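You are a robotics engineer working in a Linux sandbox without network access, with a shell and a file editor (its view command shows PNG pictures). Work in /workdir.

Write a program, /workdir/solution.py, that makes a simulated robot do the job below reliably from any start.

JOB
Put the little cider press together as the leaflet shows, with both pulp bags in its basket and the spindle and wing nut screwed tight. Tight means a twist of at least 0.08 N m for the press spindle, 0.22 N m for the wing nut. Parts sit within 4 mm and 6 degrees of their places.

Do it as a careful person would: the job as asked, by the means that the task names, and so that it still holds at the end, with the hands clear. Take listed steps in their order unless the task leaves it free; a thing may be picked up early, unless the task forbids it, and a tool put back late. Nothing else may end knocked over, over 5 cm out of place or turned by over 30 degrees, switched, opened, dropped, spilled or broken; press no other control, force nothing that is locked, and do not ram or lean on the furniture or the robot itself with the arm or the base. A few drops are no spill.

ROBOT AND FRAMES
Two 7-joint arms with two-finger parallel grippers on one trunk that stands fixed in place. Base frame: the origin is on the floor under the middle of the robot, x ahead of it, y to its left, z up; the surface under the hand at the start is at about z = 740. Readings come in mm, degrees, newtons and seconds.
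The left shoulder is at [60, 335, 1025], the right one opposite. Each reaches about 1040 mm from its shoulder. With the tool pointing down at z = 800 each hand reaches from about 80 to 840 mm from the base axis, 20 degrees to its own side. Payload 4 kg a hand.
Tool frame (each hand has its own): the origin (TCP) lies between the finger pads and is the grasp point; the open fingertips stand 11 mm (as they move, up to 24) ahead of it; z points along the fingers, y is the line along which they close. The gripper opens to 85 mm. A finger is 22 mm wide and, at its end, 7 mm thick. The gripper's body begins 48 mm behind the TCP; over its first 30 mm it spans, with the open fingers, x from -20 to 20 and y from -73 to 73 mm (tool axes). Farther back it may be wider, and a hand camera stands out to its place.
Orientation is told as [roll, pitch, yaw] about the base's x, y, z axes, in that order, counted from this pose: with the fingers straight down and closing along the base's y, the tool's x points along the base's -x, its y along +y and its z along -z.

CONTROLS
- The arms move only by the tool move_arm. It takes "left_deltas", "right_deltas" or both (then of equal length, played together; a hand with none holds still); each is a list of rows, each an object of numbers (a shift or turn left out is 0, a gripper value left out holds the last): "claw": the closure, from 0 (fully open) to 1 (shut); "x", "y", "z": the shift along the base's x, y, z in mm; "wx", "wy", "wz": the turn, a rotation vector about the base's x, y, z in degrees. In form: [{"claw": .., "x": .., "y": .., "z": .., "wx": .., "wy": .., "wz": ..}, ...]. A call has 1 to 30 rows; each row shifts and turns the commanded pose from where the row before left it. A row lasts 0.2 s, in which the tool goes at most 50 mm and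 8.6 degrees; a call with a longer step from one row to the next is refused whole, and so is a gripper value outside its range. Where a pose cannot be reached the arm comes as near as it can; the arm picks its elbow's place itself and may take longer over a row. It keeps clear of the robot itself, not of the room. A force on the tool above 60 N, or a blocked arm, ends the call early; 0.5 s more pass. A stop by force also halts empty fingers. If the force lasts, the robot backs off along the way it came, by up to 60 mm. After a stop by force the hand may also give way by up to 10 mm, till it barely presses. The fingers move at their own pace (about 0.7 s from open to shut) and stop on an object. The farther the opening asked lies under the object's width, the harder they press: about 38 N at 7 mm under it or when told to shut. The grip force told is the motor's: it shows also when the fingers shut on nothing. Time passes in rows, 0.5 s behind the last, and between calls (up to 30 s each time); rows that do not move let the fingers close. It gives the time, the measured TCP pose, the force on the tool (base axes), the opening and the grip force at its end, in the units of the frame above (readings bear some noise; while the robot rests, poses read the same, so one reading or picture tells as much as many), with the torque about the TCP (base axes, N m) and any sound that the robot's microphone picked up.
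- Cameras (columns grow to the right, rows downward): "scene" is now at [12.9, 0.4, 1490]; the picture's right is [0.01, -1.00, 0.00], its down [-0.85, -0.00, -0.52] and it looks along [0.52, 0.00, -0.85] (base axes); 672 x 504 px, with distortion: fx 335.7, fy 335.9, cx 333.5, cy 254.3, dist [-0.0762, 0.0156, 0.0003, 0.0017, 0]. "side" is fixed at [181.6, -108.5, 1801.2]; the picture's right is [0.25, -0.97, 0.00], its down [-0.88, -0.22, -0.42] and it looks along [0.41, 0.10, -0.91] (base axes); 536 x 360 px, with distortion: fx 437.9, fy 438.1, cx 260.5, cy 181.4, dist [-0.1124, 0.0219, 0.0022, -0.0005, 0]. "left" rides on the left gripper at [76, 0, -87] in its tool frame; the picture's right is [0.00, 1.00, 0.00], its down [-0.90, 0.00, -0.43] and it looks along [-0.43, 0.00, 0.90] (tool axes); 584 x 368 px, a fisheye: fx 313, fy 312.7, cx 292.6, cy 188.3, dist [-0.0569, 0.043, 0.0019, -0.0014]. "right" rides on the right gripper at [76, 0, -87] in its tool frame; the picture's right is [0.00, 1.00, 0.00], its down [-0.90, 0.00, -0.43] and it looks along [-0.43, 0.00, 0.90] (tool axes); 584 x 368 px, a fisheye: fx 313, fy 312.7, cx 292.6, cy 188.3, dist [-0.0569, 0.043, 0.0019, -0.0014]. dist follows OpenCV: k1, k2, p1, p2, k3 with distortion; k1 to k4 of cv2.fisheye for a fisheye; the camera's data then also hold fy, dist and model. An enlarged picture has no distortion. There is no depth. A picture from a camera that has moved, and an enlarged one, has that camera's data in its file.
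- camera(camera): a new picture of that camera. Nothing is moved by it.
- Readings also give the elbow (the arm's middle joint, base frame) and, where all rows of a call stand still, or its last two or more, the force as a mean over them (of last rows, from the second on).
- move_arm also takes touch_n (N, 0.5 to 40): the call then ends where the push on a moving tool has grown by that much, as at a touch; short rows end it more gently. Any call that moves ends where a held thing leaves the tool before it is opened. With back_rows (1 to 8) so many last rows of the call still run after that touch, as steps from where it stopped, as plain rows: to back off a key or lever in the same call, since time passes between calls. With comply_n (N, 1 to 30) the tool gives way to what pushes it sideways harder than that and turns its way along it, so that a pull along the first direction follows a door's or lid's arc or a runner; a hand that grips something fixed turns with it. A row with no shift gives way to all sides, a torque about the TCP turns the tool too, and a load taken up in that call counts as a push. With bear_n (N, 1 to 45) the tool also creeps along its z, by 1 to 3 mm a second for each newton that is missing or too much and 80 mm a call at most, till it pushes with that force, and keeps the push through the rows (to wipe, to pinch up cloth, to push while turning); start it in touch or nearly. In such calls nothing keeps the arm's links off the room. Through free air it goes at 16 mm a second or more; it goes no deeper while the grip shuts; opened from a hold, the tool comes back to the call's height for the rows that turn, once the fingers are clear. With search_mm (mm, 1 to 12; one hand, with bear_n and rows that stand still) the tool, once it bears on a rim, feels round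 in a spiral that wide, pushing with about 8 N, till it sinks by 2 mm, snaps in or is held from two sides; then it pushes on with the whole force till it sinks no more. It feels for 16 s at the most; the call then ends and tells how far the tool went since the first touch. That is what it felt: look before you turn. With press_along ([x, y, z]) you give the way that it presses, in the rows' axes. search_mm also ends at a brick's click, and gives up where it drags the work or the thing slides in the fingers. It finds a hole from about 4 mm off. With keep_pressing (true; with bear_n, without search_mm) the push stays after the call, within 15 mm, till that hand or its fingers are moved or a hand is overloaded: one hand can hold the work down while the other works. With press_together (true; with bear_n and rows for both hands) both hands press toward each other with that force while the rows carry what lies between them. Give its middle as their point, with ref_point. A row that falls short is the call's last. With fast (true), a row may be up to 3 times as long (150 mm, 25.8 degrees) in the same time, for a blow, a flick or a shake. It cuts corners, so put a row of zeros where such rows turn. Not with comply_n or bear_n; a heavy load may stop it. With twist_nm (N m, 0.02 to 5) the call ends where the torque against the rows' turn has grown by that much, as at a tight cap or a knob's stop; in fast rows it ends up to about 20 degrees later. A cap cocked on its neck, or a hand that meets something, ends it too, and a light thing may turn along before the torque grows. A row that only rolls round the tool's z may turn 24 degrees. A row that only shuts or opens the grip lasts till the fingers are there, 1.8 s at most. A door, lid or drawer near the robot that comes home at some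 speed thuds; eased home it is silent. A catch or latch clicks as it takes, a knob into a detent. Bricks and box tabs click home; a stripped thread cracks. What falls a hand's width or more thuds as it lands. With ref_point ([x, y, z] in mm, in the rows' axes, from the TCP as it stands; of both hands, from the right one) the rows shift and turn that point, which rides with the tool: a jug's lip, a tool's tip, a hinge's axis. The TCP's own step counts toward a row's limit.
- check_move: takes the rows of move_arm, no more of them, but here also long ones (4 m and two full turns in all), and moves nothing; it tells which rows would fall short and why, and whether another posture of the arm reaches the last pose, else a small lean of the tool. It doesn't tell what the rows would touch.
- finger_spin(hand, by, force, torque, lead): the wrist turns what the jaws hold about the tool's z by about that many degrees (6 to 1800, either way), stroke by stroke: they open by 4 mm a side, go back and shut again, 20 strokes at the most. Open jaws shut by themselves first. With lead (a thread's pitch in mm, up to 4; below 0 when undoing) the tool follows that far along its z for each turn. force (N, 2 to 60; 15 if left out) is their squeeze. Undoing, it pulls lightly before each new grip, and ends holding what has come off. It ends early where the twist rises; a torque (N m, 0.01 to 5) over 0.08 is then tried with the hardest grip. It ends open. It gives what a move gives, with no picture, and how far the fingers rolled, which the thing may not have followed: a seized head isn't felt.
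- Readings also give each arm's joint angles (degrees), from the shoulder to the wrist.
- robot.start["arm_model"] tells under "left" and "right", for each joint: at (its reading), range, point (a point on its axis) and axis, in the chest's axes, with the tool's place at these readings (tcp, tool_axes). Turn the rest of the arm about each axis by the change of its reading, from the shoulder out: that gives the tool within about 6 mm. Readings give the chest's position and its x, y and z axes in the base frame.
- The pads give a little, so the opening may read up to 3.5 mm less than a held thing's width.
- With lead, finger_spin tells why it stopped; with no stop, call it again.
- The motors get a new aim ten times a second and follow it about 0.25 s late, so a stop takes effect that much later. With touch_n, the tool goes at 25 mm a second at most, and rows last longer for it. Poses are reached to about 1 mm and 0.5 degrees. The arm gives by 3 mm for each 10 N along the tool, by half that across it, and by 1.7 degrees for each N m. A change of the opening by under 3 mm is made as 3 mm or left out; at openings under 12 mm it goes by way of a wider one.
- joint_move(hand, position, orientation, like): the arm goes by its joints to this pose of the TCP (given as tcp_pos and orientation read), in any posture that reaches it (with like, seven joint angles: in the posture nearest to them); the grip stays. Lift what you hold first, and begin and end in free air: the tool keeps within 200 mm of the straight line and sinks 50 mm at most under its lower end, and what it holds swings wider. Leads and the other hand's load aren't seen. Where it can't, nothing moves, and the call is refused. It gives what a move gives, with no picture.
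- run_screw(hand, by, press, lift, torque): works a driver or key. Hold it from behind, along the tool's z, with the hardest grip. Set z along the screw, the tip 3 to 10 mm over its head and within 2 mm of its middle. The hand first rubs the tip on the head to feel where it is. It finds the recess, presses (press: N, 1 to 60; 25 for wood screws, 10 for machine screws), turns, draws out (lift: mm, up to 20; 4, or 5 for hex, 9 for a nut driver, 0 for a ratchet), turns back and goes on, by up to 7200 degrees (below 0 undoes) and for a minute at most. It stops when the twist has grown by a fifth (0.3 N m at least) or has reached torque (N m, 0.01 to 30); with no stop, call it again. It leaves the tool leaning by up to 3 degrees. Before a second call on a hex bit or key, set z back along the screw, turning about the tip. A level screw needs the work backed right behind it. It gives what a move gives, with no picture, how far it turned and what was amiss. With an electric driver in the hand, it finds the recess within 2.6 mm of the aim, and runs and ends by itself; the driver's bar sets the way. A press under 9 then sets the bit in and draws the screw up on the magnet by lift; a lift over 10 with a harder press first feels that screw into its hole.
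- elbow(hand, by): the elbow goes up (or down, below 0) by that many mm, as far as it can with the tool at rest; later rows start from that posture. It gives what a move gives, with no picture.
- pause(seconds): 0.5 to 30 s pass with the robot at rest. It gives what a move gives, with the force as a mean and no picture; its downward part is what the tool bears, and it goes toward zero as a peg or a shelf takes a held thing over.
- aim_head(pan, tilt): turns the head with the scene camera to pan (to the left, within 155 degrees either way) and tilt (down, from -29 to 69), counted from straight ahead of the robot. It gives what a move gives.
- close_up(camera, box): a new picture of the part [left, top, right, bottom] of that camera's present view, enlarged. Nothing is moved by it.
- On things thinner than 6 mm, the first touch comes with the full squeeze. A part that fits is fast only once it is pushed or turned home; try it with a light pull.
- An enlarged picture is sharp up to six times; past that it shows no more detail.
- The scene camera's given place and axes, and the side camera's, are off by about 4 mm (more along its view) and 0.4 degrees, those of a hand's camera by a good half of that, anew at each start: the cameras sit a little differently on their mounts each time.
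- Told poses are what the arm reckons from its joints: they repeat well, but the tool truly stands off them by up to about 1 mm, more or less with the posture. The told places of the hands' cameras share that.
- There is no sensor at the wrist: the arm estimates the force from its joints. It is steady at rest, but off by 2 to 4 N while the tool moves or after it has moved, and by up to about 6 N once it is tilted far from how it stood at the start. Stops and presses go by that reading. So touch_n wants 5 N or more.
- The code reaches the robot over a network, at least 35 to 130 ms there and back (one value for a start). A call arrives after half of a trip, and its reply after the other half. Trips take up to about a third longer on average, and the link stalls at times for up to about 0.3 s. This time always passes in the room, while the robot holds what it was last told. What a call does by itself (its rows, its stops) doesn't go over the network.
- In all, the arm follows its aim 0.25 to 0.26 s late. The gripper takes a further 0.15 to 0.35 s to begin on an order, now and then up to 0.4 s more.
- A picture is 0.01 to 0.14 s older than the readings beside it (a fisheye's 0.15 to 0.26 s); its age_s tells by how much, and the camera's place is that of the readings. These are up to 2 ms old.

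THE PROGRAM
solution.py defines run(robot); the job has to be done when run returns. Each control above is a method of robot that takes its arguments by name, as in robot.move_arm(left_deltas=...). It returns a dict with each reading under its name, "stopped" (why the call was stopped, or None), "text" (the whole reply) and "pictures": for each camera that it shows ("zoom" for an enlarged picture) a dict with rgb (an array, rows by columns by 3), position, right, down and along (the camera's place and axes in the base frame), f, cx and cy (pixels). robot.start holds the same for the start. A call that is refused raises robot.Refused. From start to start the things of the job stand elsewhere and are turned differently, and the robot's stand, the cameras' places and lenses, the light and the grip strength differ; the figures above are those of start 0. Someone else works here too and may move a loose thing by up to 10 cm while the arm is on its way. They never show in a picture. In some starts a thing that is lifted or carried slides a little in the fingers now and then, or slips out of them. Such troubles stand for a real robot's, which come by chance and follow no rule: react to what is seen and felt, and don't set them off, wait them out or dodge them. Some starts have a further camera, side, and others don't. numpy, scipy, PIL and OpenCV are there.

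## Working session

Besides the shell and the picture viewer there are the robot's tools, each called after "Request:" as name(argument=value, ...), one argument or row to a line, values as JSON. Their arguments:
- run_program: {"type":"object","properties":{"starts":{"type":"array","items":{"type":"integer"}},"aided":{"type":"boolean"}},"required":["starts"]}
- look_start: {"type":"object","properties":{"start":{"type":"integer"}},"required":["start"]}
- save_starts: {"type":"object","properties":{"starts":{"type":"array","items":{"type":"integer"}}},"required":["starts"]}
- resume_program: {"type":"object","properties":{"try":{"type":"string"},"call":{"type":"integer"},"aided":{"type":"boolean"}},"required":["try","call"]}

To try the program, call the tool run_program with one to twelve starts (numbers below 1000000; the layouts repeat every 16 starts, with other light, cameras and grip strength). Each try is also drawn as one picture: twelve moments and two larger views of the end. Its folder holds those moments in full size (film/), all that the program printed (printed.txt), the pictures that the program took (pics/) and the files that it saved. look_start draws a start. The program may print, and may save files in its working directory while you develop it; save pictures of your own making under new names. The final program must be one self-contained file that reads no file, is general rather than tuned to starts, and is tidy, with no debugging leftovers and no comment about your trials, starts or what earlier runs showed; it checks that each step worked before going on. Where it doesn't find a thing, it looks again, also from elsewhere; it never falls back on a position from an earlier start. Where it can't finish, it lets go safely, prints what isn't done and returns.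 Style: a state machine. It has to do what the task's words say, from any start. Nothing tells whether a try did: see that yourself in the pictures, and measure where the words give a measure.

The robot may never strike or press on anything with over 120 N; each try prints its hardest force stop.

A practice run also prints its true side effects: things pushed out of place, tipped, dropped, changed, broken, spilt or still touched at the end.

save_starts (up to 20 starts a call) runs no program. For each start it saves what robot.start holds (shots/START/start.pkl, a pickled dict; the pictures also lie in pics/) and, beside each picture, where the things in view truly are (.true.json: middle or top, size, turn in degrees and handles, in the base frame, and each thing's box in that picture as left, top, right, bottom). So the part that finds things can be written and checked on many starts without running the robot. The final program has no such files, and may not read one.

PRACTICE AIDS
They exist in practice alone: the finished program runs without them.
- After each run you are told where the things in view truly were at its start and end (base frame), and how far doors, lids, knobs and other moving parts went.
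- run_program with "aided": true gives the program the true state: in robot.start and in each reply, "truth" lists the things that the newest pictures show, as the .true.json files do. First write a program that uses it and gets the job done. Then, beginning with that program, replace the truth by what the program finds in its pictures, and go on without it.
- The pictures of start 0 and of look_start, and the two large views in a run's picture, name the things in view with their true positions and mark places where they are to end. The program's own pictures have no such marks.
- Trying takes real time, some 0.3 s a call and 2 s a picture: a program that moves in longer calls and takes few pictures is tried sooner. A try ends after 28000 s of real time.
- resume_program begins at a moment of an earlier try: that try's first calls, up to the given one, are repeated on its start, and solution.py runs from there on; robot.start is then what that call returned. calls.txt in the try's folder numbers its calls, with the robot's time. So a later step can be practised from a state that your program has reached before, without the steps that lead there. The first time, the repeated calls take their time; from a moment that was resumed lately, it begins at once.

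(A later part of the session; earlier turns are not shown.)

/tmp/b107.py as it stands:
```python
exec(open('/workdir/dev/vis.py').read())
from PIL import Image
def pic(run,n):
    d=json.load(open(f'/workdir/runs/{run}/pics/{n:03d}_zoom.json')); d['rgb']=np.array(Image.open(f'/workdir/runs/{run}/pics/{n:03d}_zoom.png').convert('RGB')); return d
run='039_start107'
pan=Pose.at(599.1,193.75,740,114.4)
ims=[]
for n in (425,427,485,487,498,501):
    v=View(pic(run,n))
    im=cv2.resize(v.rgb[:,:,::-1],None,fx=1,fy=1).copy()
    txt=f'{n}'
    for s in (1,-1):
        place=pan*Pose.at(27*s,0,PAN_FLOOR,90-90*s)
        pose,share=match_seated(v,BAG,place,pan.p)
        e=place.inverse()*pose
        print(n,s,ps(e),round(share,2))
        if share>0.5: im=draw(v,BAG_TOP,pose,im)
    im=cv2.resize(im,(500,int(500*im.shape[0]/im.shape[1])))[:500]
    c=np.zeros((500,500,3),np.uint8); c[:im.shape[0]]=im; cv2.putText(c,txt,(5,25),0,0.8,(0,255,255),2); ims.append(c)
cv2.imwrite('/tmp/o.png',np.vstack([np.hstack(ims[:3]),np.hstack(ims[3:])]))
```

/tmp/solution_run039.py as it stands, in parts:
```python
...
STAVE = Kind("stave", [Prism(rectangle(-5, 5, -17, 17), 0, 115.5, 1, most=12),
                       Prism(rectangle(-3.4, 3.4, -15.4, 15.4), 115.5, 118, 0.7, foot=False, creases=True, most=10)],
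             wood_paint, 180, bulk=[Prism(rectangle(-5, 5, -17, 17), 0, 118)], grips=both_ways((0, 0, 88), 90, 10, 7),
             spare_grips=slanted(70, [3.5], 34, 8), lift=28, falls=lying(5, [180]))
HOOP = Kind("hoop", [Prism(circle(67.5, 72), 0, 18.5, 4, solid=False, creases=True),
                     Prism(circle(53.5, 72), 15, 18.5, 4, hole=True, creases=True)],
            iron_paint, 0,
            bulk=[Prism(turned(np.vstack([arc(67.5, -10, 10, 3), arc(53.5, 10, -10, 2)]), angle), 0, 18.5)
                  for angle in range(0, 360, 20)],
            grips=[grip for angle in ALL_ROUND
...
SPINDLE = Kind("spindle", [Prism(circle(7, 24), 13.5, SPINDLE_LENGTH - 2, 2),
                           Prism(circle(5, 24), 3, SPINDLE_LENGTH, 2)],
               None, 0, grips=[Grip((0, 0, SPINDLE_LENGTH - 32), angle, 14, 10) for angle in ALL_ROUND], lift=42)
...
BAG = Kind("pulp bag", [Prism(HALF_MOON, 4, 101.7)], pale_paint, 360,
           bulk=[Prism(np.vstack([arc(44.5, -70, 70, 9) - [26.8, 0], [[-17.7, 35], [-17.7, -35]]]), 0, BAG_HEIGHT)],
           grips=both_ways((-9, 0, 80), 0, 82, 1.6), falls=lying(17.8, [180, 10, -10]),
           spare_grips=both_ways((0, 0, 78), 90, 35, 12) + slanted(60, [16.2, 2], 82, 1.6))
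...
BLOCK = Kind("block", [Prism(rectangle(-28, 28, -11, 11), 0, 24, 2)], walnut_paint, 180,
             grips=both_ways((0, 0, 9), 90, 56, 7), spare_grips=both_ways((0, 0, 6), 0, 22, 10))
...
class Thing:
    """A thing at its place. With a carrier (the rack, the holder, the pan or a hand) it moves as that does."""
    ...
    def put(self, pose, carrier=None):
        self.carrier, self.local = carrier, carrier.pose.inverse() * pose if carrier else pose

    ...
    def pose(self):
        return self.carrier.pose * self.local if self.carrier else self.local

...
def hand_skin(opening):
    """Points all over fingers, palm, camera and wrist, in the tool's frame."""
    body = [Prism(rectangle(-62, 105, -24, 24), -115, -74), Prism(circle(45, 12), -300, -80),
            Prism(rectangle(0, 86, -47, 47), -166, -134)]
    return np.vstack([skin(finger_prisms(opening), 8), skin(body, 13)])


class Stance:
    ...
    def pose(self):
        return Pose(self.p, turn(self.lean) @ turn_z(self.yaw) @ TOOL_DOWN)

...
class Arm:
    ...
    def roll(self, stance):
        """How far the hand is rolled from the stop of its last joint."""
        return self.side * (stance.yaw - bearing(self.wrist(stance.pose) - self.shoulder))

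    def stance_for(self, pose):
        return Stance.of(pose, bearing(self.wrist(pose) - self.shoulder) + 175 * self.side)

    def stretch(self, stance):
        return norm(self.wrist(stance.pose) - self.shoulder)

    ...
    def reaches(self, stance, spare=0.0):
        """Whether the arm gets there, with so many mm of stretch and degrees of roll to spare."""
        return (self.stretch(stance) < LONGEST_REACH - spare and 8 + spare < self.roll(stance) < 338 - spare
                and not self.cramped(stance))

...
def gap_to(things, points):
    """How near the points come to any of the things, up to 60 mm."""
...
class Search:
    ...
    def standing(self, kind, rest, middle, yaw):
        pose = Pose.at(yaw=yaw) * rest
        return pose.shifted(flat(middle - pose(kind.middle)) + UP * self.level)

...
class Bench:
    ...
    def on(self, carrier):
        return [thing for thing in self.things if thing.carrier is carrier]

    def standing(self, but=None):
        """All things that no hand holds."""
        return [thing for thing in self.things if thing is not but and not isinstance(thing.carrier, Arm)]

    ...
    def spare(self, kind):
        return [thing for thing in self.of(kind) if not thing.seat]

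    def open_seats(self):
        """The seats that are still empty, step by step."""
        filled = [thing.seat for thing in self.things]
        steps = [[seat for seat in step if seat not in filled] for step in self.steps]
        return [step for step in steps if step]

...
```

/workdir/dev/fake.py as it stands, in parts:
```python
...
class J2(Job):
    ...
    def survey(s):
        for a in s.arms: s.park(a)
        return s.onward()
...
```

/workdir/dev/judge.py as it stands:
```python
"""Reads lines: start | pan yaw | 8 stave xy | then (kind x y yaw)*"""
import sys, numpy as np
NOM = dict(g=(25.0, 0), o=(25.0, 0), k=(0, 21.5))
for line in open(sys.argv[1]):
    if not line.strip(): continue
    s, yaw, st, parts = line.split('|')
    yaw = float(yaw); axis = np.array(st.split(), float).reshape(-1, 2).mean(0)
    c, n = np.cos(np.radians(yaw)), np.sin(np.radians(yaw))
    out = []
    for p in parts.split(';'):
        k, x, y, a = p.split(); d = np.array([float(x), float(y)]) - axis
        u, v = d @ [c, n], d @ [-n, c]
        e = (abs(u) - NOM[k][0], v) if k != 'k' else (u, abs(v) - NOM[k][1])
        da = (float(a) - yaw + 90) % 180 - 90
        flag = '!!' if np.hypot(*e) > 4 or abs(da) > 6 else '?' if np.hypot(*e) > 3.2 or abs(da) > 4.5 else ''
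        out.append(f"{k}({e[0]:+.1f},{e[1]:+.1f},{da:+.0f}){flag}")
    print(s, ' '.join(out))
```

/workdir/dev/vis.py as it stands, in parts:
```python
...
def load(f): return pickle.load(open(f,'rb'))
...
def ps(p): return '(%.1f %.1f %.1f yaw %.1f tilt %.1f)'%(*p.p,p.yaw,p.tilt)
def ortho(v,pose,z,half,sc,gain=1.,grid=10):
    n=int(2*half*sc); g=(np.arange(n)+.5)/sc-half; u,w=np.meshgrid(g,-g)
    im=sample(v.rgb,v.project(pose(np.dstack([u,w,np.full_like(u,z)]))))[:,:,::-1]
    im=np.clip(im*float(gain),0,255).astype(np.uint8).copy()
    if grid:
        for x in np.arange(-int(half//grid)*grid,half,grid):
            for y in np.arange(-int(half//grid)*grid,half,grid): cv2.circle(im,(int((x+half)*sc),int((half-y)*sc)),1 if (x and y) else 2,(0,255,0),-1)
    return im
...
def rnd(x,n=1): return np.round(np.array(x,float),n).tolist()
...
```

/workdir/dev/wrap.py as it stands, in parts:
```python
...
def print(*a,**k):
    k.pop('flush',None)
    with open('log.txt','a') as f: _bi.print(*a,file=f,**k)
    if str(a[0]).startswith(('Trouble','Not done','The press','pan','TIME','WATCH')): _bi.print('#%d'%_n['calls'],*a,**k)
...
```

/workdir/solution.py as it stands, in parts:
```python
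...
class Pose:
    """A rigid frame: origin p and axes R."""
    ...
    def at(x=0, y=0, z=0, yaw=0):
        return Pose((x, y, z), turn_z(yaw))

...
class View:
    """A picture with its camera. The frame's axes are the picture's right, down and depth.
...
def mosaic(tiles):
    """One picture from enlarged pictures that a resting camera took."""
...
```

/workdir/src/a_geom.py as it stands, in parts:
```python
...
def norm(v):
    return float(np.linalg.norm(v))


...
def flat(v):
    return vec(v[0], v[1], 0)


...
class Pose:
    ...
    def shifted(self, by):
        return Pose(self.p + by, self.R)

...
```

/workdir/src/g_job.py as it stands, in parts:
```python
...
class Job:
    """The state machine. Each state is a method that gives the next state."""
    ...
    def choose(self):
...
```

```bash
cd /workdir && cp solution.py /tmp/solution_run043.py && cat > /tmp/r043.txt <<'EOF'
116|-175|567 137 465 128 534 164 570 95 502 60 493 161 469 87 543 63|g 543 112 6;g 493 109 -176;o 494 110 -176;o 542 113 5;k 520 91 -175;k 515 133 5
117|-89.7|548 129 446 129 446 87 547 87 476 57 475 159 518 159 518 57|g 498 83 -89;g 497 133 87;o 497 83 -90;o 497 134 90;k 519 108 90;k 476 108 -90
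118|95|641 187 539 178 543 136 644 145 575 109 567 210 608 214 617 113|g 589 186 93;g 595 134 -85;o 595 138 -85;o 589 188 95;k 613 164 94;k 571 161 95
119|2.4|691 108 620 135 661 137 693 66 623 34 591 104 592 62 665 35|g 616 84 -177;g 667 86 2;o 665 86 2;o 616 84 -178;k 644 63 -178;k 641 107 -178
122|79|528 133 429 152 471 217 493 110 536 174 436 193 452 117 513 209|g 486 188 80;g 478 138 -100;o 478 139 -101;o 488 188 79;k 504 159 79;k 462 167 79
123|114.4|637 234 597 249 544 192 640 157 601 139 562 154 559 231 654 196|g 589 217 116;g 611 169 -65;o 610 170 -65;o 589 217 114;k 619 202 114;k 579 185 114
124|71|498 148 402 182 453 240 493 226 512 188 415 221 420 143 460 130|g 449 161 -108;g 465 208 71;o 464 207 71;o 448 160 -109;k 436 191 -109;k 477 177 -109
125|-88.6|631 65 529 63 601 94 632 23 561 -8 558 93 530 21 602 -7|g 580 18 -88;g 580 68 92;o 581 20 -89;o 580 68 91;k 602 43 -89;k 560 42 91
126|-83|656 95 555 82 623 120 661 53 594 15 581 115 561 40 636 20|g 605 92 97;g 611 43 -82;o 611 44 -83;o 605 92 98;k 630 70 97;k 586 64 -82
127|-0.6|547 179 445 181 476 252 518 251 547 221 446 222 475 150 516 149|g 472 201 179;g 521 201 0;o 521 200 -1;o 471 201 179;k 496 223 179;k 497 179 -1
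EOF
sed -i 's/g=(25.0, 0)/g=(27.0, 0)/' dev/judge.py; python3 dev/judge.py /tmp/r043.txt; cat > /tmp/sv.py <<'EOF'
exec(open('/tmp/b107.py').read().split("run='039")[0])
import os
def last_overview(run,k=-1):
    fs=sorted(os.listdir(f'/workdir/runs/{run}/pics')); n=[int(f[:3]) for f in fs if f.endswith('_scene.json')][k]
    return View(mosaic([pic(run,n+i) for i in range(1,7)])),n
if __name__=='__main__':
    ims=[]
    for run in ('043_start120','043_start121'):
        v,n=last_overview(run); print(run,n,v.size)
        ims.append(ortho(v,Pose.at(600,0,0,-90),740,560,1.35,1.1,0)[330:1200])
    cv2.imwrite('/tmp/o.png',np.vstack(ims))
EOF
timeout 100 python3 /tmp/sv.py
```

```text
116 g(-2.0,+2.1,+1) g(-2.0,+0.7,-1) o(-1.1,-0.2,-1) o(-0.9,+1.0,+0) k(-0.3,-0.5,+0) k(+1.0,-0.2,+0)
117 g(-2.0,+1.1,+1) g(-2.0,+0.4,-3) o(+0.0,+0.1,-0) o(+1.0,+0.4,-0) k(+0.1,+0.7,-0) k(-0.1,-0.8,-0)
118 g(-2.4,+0.6,-2) g(+0.7,-0.8,+0) o(-1.3,-1.2,+0) o(+1.6,+0.4,+0) k(+0.6,-0.1,-1) k(+1.3,-0.8,+0)
119 g(-1.0,-0.0,+1) g(-2.0,-0.2,-0) o(-2.0,-0.1,-0) o(+1.0,-0.0,-0) k(+1.1,+0.7,-0) k(-0.1,+0.4,-0)
122 g(-1.9,+1.1,+1) g(-1.5,-0.6,+1) o(-0.5,-0.4,+0) o(+0.5,-0.9,+0) k(+0.1,+0.6,+0) k(-0.1,-0.9,+0)
123 g(-1.8,-0.2,+2) g(+0.6,-0.4,+1) o(+1.3,+0.1,+1) o(+0.2,-0.2,-0) k(-0.9,-0.2,-0) k(+0.2,+0.7,-0)
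124 g(-2.1,-0.5,+1) g(-2.3,-0.3,+0) o(-1.6,+0.3,+0) o(+1.2,+0.1,+0) k(-0.8,+0.0,+0) k(-0.7,+0.3,+0)
125 g(-2.0,-1.1,+1) g(-2.0,+0.1,+1) o(-2.0,-0.1,-0) o(+0.0,+0.1,-0) k(+0.5,-0.0,-0) k(+0.5,-1.0,-0)
126 g(-2.3,-0.4,+0) g(-2.4,-0.4,+1) o(-1.4,-0.3,+0) o(-0.3,-0.4,+1) k(+0.2,+0.3,+0) k(+0.7,+1.1,+1)
127 g(-2.7,+0.1,-0) g(-2.3,+0.6,+1) o(-0.2,-0.4,-0) o(+0.3,+0.1,-0) k(-0.5,+0.9,-0) k(+1.0,+0.1,-0)
043_start120 636 [1878.  847.]
043_start121 815 [1874.  846.]
```

View /tmp/o.png

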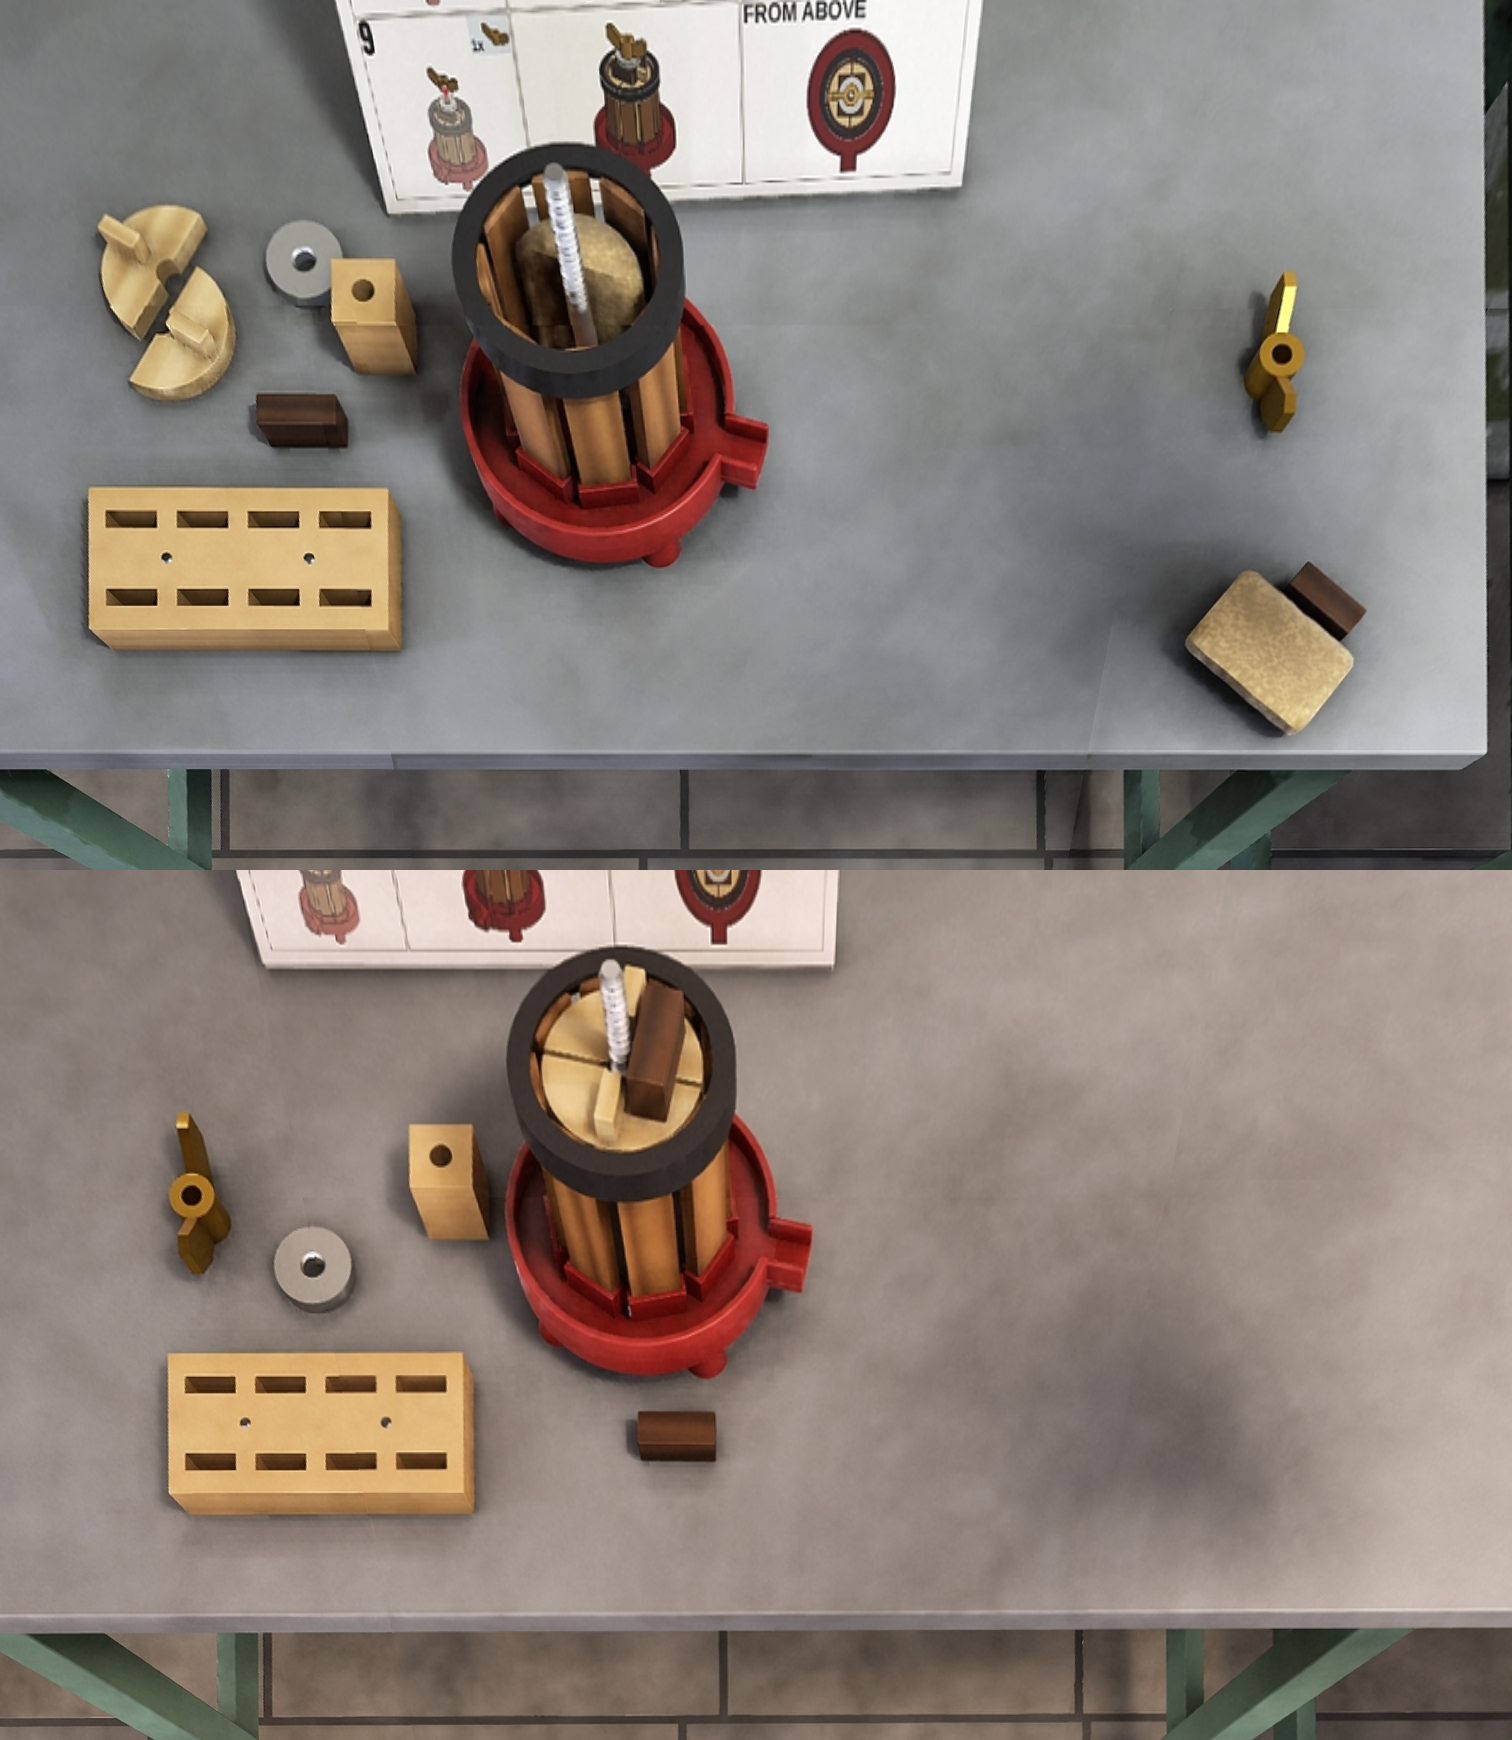

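```bash
cd /workdir && cat dev/fake.py | head -70; cat > /tmp/sc.py <<'EOF'
__name__='x'
exec(open('/tmp/sv.py').read())
import types,time
def scene(run,pan,filled,upset,rack_holder=None):
    v,n=last_overview(run)
    st=pickle.load(open('/workdir/shots/0/start.pkl','rb'))
    robot=types.SimpleNamespace(start=st,Refused=Exception); job=Job(robot); b=job.bench
    job.builder,job.helper=job.arms
    first=View(mosaic([pic(run,7+i) for i in range(1,7)])); b.survey(first)
    shift=flat(pan.p-b.pan.pose.p); print('shift',rnd(shift))
    v.frame=v.frame.shifted(shift); b.area=b.area+shift[:2]
    for t in b.on(None): t.put(t.pose.shifted(shift))
    b.pan.put(pan)
    b.things=[t for t in b.things if t.kind not in (STAVE,SPINDLE,HOOP)]
    for i,step in enumerate(b.steps):
        for j,seat in enumerate(step):
            if i<3 or (i,j) in filled:
                t=Thing(seat.kind,pan*seat.pose,b.pan); t.seat=seat; b.things.append(t)
    b.upset=set(upset); b.survey(v)
    for t in b.on(None): print(' ',t.kind.name,ps(t.pose),rnd(t.middle))
    return job
def s120(): return scene('043_start120',Pose.at(588.4,103.6,740,-15.6),[(3,0)],[BAG])
def s121(): return scene('043_start121',Pose.at(624,75,740,-12.3),[(3,0),(3,1),(4,0),(4,1),(5,1)],[BLOCK])
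EOF
cat > /tmp/p1.py <<'EOF'
exec(open('/tmp/sc.py').read())
for f in (s120,s121):
    job=f(); b=job.bench; seat=b.open_seats()[0][0]
    for part in b.spare(seat.kind):
        for arm in job.arms:
            for g in part.kind.grips+part.kind.spare_grips:
                if bool(g.pitch)!=part.toppled: continue
                s=arm.stance_for(part.pose*g.tool); hand=s.pose(hand_skin(round(g.opening)))
                gaps={t.kind.name:round(gap_to([t],hand).min(),1) for t in b.standing(part) if gap_to([t],hand).min()<10}
                print(arm.name,g,'reach',arm.reaches(s,6),'roll %.0f stretch %.0f lean %.0f'%(arm.roll(s),arm.stretch(s),norm(s.lean)),gaps)
    try: print(job.choose(),job.plan)
    except Trouble as t: print(t)
EOF
timeout 300 python3 /tmp/p1.py
```

```text
"""Kinematic stand-in: checks the planner on the 16 layouts."""
exec(open('/workdir/dev/vis.py').read())
import time,builtins
def print(*a,**k):
    if not str(a[0]).startswith('The press'): builtins.print(*a,**k)
EXTRA={0:((666,169),(537,-332),(858,-354)),1:((618,327),(663,-168),(446,-276)),2:((715,219),(753,-228),(490,-100)),3:((621,275),(687,33),(457,-155)),5:((558,311),(632,-194),(330,-100)),6:((664,313),(745,-251),(605,-238)),7:((670,222),(600,-130),(561,-256)),9:((670,218),(588,-106),(446,-38)),10:((623,316),(539,1),(615,-259)),11:((725,364),(704,-140),(736,-5)),14:((716,203),(839,-357),(586,-330)),15:((674,315),(761,-85),(757,-233)),
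 4:((570,300),(680,-200),(480,-220)),8:((667,266),(650,-380),(640,-60)),12:((610,350),(560,-300),(400,-200)),13:((660,230),(600,-350),(720,-80))}
class Fake:
    class Refused(Exception): pass
    def __init__(s,st):
        s.start=st; s.r=dict(st); s.t=0; s.calls=0
    def move_arm(s,left_deltas=None,right_deltas=None,**o):
        h='left' if left_deltas else 'right'; rows=left_deltas or right_deltas; r=s.r; s.calls+=1
        assert 1<=len(rows)<=30
        p=np.array(r[h+'_tcp_pos'],float); R=Rotation.from_euler('xyz',r[h+'_orientation'],degrees=True).as_matrix(); stop=None
        for row in rows:
            d=vec(*[row.get(k,0) for k in 'xyz']); w=vec(*[row.get(k,0) for k in ('wx','wy','wz')])
            assert norm(d)<=50 and norm(w)<=8.6,row
            p=p+d; R=turn(w)@R; s.t+=max(.2,norm(d)/25*('touch_n' in o))
            if 'claw' in row:
                op=float(np.interp(row['claw'],[0,.25,.5,.7,.85,1],[85.2,64.3,42.4,25.2,12.4,0])); s.t+=.8
                r[h+'_opening']=op if op>1 or not J.plan else J.plan.grip.width
            if 'touch_n' in o and J.floor(h,p,R): stop='touch'; break
        if 'twist_nm' in o: stop='torque twist'; p[2]-=17*('bear_n' in o)
        s.t+=.6
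        r[h+'_tcp_pos']=p; r[h+'_orientation']=Rotation.from_matrix(R).as_euler('xyz',degrees=True)
        A=J.arms[h=='right']; pose=Pose(p,R@TOOL_DOWN); w=A.wrist(pose); r[h+'_elbow']=(w+A.shoulder)/2+UP*200
        ja=list(r[h+'_joint angles']); ja[6]=180-A.roll(A.stance_for(pose)); r[h+'_joint angles']=ja
        return dict(r,stopped=stop)
    def finger_spin(s,**o): return dict(s.r,stopped='twist')
class J2(Job):
    def floor(s,h,p,R):
        A=s.arms[h=='right']; pose=Pose(p,R@TOOL_DOWN)
        if not A.load: return s.st in('calibrate','pull_pan') and pose(vec(0,0,24))[2]<776
        foot=(pose*A.load.local).p
        if s.st=='seat' and A.load.kind is not BAG:
            sp=s.bench.pan.pose(s.plan.goal.p); return norm(flat(foot-sp))<15 and foot[2]<sp[2]+s.plan.seat.release+3*(norm(flat(foot-sp))>6)
        return s.st=='set_down' and foot[2]<740
    def survey(s):
        for a in s.arms: s.park(a)
        return s.onward()
    def pan_sightings(s,arm,vp):
        ok=[bool(s.look_from_above(arm,s.bench.pan.pose(vec(0,0,54)),125,d,r)) for d,r in vp]
        if sum(ok)<.6*len(ok): raise Trouble('views %s %s'%(arm.name,ok))
    def calibrate(s):
        s.pan_sightings(s.arms[0],[(260,(40,70)),(180,(110,130)),(250,(180,200)),(180,(250,230)),(230,(320,290))])
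        s.touch_pan_floor(s.arms[0],s.bench.pan.pose.p,bearing(s.bench.pan.pose.p-s.arms[0].shoulder)+175); s.rise(s.arms[0],30)
        s.pan_sightings(s.arms[1],[(270,(30,60)),(200,(100,70)),(240,(190,150))]); s.builder,s.helper=s.arms; s.pan_is_sure=True; return State.PULL_PAN
    def sight(s,*a): pass
    def look_at_load(s,*a,**k): pass
    def look_at_pan(s,*a): pass
class V:
    screens=[]
    def clutter(s,sp,r): return np.zeros(len(sp))
Arm.look=lambda s,*a: V()
match_pan=lambda v,sh,p,*a:(p,1.)
match_seated=lambda v,k,p,a:(p*Pose.at(yaw=-8*(k is BAG and J.corrections==0 and RUNS%3==0)),1.)
fit=lambda v,sh,p,*a,**k:(p,1.)
def layout(n):
    T=truth(n); c=np.mean([p.p for k,p in T if k=='stave'],0)
    L=[(dict(pan=PAN,hoop=HOOP,bag=BAG,board=BOARD,block=BLOCK)[k],p) for k,p in T if k!='stave']
    return [(RACK,Pose.at(c[0],c[1],740))]+L+[(k,Pose.at(*p,740,n*37*(k is NUT))) for k,p in zip((HOLDER,NUT,WASHER),EXTRA[n])]
ALL=[layout(n) for n in range(16)]
def random_layout(seed):
    g=np.random.default_rng(seed); a,b=ALL[g.integers(16)],ALL[g.integers(16)]; d=a[0][1].p-b[0][1].p
    rel=np.array([(p*Pose(k.middle)).p-L[0][1].p for L in ALL for k,p in L if k in (BAG,BOARD,BLOCK,NUT,WASHER)])[:,:2]; H=hull(rel)
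    out=[(k,p.shifted(d)*Pose.at(yaw=g.uniform(0,360)*(k is PAN))) for k,p in b if k in (RACK,PAN,HOOP,HOLDER)]
    c=a[0][1].p
    for k in (BAG,BAG,BOARD,BOARD,BLOCK,BLOCK,NUT,WASHER):
        for _ in range(3000):
shift [10.0, -7.5, 0.0]
  pan (588.4 103.6 740.0 yaw -15.6 tilt 0.0) [585.2, 92.0, 779.0]
  rack (493.8 361.0 740.0 yaw 0.2 tilt 0.0) [493.8, 361.0, 753.0]
  leaflet (774.0 50.6 740.0 yaw 3.0 tilt 90.0) [858.9, 55.0, 879.0]
  spindle holder (670.9 266.9 740.0 yaw -1.0 tilt 0.0) [670.9, 266.9, 760.0]
  pulp bag (395.3 -412.0 757.8 yaw 59.7 tilt 90.0) [428.9, -372.3, 757.8]
  board (676.3 425.6 740.0 yaw -121.4 tilt 0.0) [663.6, 404.8, 753.5]
  board (713.5 422.1 740.0 yaw 59.3 tilt 0.0) [725.9, 443.0, 753.5]
  block (604.4 322.9 740.0 yaw 87.0 tilt 0.0) [604.4, 322.9, 752.0]
  block (468.4 -417.4 740.0 yaw 49.0 tilt 0.0) [468.4, -417.4, 752.0]
  wing nut (643.8 -384.9 740.0 yaw -0.8 tilt 0.0) [643.8, -384.9, 757.2]
  washer (726.1 323.8 740.0 yaw 0.0 tilt 0.0) [726.1, 323.8, 744.0]
left Grip(tip=(np.float64(-7.7735111256912415), 0, 60), yaw=180, width=82, gap=1.6, pitch=40) reach False roll 295 stretch 844 lean 129 {'block': np.float64(0.0)}
left Grip(tip=(np.float64(-9.129336293448066), 0, 60), yaw=180, width=82, gap=1.6, pitch=50) reach False roll 304 stretch 863 lean 139 {'block': np.float64(0.0)}
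left Grip(tip=(np.float64(-10.7), 0, 60), yaw=180, width=82, gap=1.6, pitch=60) reach False roll 317 stretch 882 lean 149 {'block': np.float64(0.0)}
left Grip(tip=(np.float64(-6.426488874308758), 0, 60), yaw=0, width=82, gap=1.6, pitch=-40) reach False roll 98 stretch 779 lean 51 {'block': np.float64(0.0)}
left Grip(tip=(np.float64(-5.070663706551933), 0, 60), yaw=0, width=82, gap=1.6, pitch=-50) reach False roll 100 stretch 787 lean 41 {'block': np.float64(0.0)}
left Grip(tip=(np.float64(-3.500000000000001), 0, 60), yaw=0, width=82, gap=1.6, pitch=-60) reach False roll 102 stretch 799 lean 31 {'block': np.float64(0.0)}
right Grip(tip=(np.float64(-7.7735111256912415), 0, 60), yaw=180, width=82, gap=1.6, pitch=40) reach False roll 128 stretch 709 lean 129 {'block': np.float64(0.0)}
right Grip(tip=(np.float64(-9.129336293448066), 0, 60), yaw=180, width=82, gap=1.6, pitch=50) reach False roll 121 stretch 708 lean 139 {'block': np.float64(0.0)}
right Grip(tip=(np.float64(-10.7), 0, 60), yaw=180, width=82, gap=1.6, pitch=60) reach False roll 109 stretch 702 lean 149 {'block': np.float64(0.0)}
right Grip(tip=(np.float64(-6.426488874308758), 0, 60), yaw=0, width=82, gap=1.6, pitch=-40) reach True roll 319 stretch 580 lean 51 {'block': np.float64(0.0)}
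right Grip(tip=(np.float64(-5.070663706551933), 0, 60), yaw=0, width=82, gap=1.6, pitch=-50) reach True roll 317 stretch 550 lean 41 {'block': np.float64(0.0)}
right Grip(tip=(np.float64(-3.500000000000001), 0, 60), yaw=0, width=82, gap=1.6, pitch=-60) reach True roll 314 stretch 519 lean 31 {'block': np.float64(0.0)}
no hand can take the pulp bagTraceback (most recent call last):
  File "/tmp/p1.py", line 3, in <module>
    job=f(); b=job.bench; seat=b.open_seats()[0][0]
  File "<string>", line 23, in s121
  File "<string>", line 9, in scene
  File "<string>", line 4, in pic
FileNotFoundError: [Errno 2] No such file or directory: '/workdir/runs/043_start121/pics/012_zoom.json'
```

```bash
cd /workdir && ls && wc -l src/*.py && cat /tmp/sc.py && cat /tmp/p1.py && cat /tmp/sv.py && ls -d *043* runs/* 2>/dev/null | head -30
```

```text
dev
mont.py
pics
runs
shots
show_truth.py
solution.py
src
start0
  252 src/a_geom.py
  215 src/b_vision.py
  218 src/c_parts.py
  258 src/d_arm.py
  222 src/e_search.py
  290 src/f_bench.py
  591 src/g_job.py
 2046 total
__name__='x'
exec(open('/tmp/sv.py').read())
import types,time
def scene(run,pan,filled,upset,rack_holder=None):
    v,n=last_overview(run)
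    st=pickle.load(open('/workdir/shots/0/start.pkl','rb'))
    robot=types.SimpleNamespace(start=st,Refused=Exception); job=Job(robot); b=job.bench
    job.builder,job.helper=job.arms
    first=View(mosaic([pic(run,7+i) for i in range(1,7)])); b.survey(first)
    shift=flat(pan.p-b.pan.pose.p); print('shift',rnd(shift))
    v.frame=v.frame.shifted(shift); b.area=b.area+shift[:2]
    for t in b.on(None): t.put(t.pose.shifted(shift))
    b.pan.put(pan)
    b.things=[t for t in b.things if t.kind not in (STAVE,SPINDLE,HOOP)]
    for i,step in enumerate(b.steps):
        for j,seat in enumerate(step):
            if i<3 or (i,j) in filled:
                t=Thing(seat.kind,pan*seat.pose,b.pan); t.seat=seat; b.things.append(t)
    b.upset=set(upset); b.survey(v)
    for t in b.on(None): print(' ',t.kind.name,ps(t.pose),rnd(t.middle))
    return job
def s120(): return scene('043_start120',Pose.at(588.4,103.6,740,-15.6),[(3,0)],[BAG])
def s121(): return scene('043_start121',Pose.at(624,75,740,-12.3),[(3,0),(3,1),(4,0),(4,1),(5,1)],[BLOCK])
exec(open('/tmp/sc.py').read())
for f in (s120,s121):
    job=f(); b=job.bench; seat=b.open_seats()[0][0]
    for part in b.spare(seat.kind):
        for arm in job.arms:
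            for g in part.kind.grips+part.kind.spare_grips:
                if bool(g.pitch)!=part.toppled: continue
                s=arm.stance_for(part.pose*g.tool); hand=s.pose(hand_skin(round(g.opening)))
                gaps={t.kind.name:round(gap_to([t],hand).min(),1) for t in b.standing(part) if gap_to([t],hand).min()<10}
                print(arm.name,g,'reach',arm.reaches(s,6),'roll %.0f stretch %.0f lean %.0f'%(arm.roll(s),arm.stretch(s),norm(s.lean)),gaps)
    try: print(job.choose(),job.plan)
    except Trouble as t: print(t)
exec(open('/tmp/b107.py').read().split("run='039")[0])
import os
def last_overview(run,k=-1):
    fs=sorted(os.listdir(f'/workdir/runs/{run}/pics')); n=[int(f[:3]) for f in fs if f.endswith('_scene.json')][k]
    return View(mosaic([pic(run,n+i) for i in range(1,7)])),n
if __name__=='__main__':
    ims=[]
    for run in ('043_start120','043_start121'):
        v,n=last_overview(run); print(run,n,v.size)
        ims.append(ortho(v,Pose.at(600,0,0,-90),740,560,1.35,1.1,0)[330:1200])
    cv2.imwrite('/tmp/o.png',np.vstack(ims))
runs/002_start8
runs/003_start8
runs/004_start8
runs/005_start8
runs/006_start13
runs/006_start4
runs/006_start8
runs/007_start8
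runs/008_start8
runs/009_start8
runs/010_start8
runs/011_start8
runs/012_start8
runs/013_start8
runs/014_start8
runs/015_start8
runs/016_start8
runs/017_start8
runs/018_start8
runs/019_start8
runs/020_start8
runs/021_start8
runs/022_start16
runs/022_start17
runs/022_start18
runs/022_start19
runs/022_start21
runs/022_start22
runs/022_start23
runs/022_start25
```

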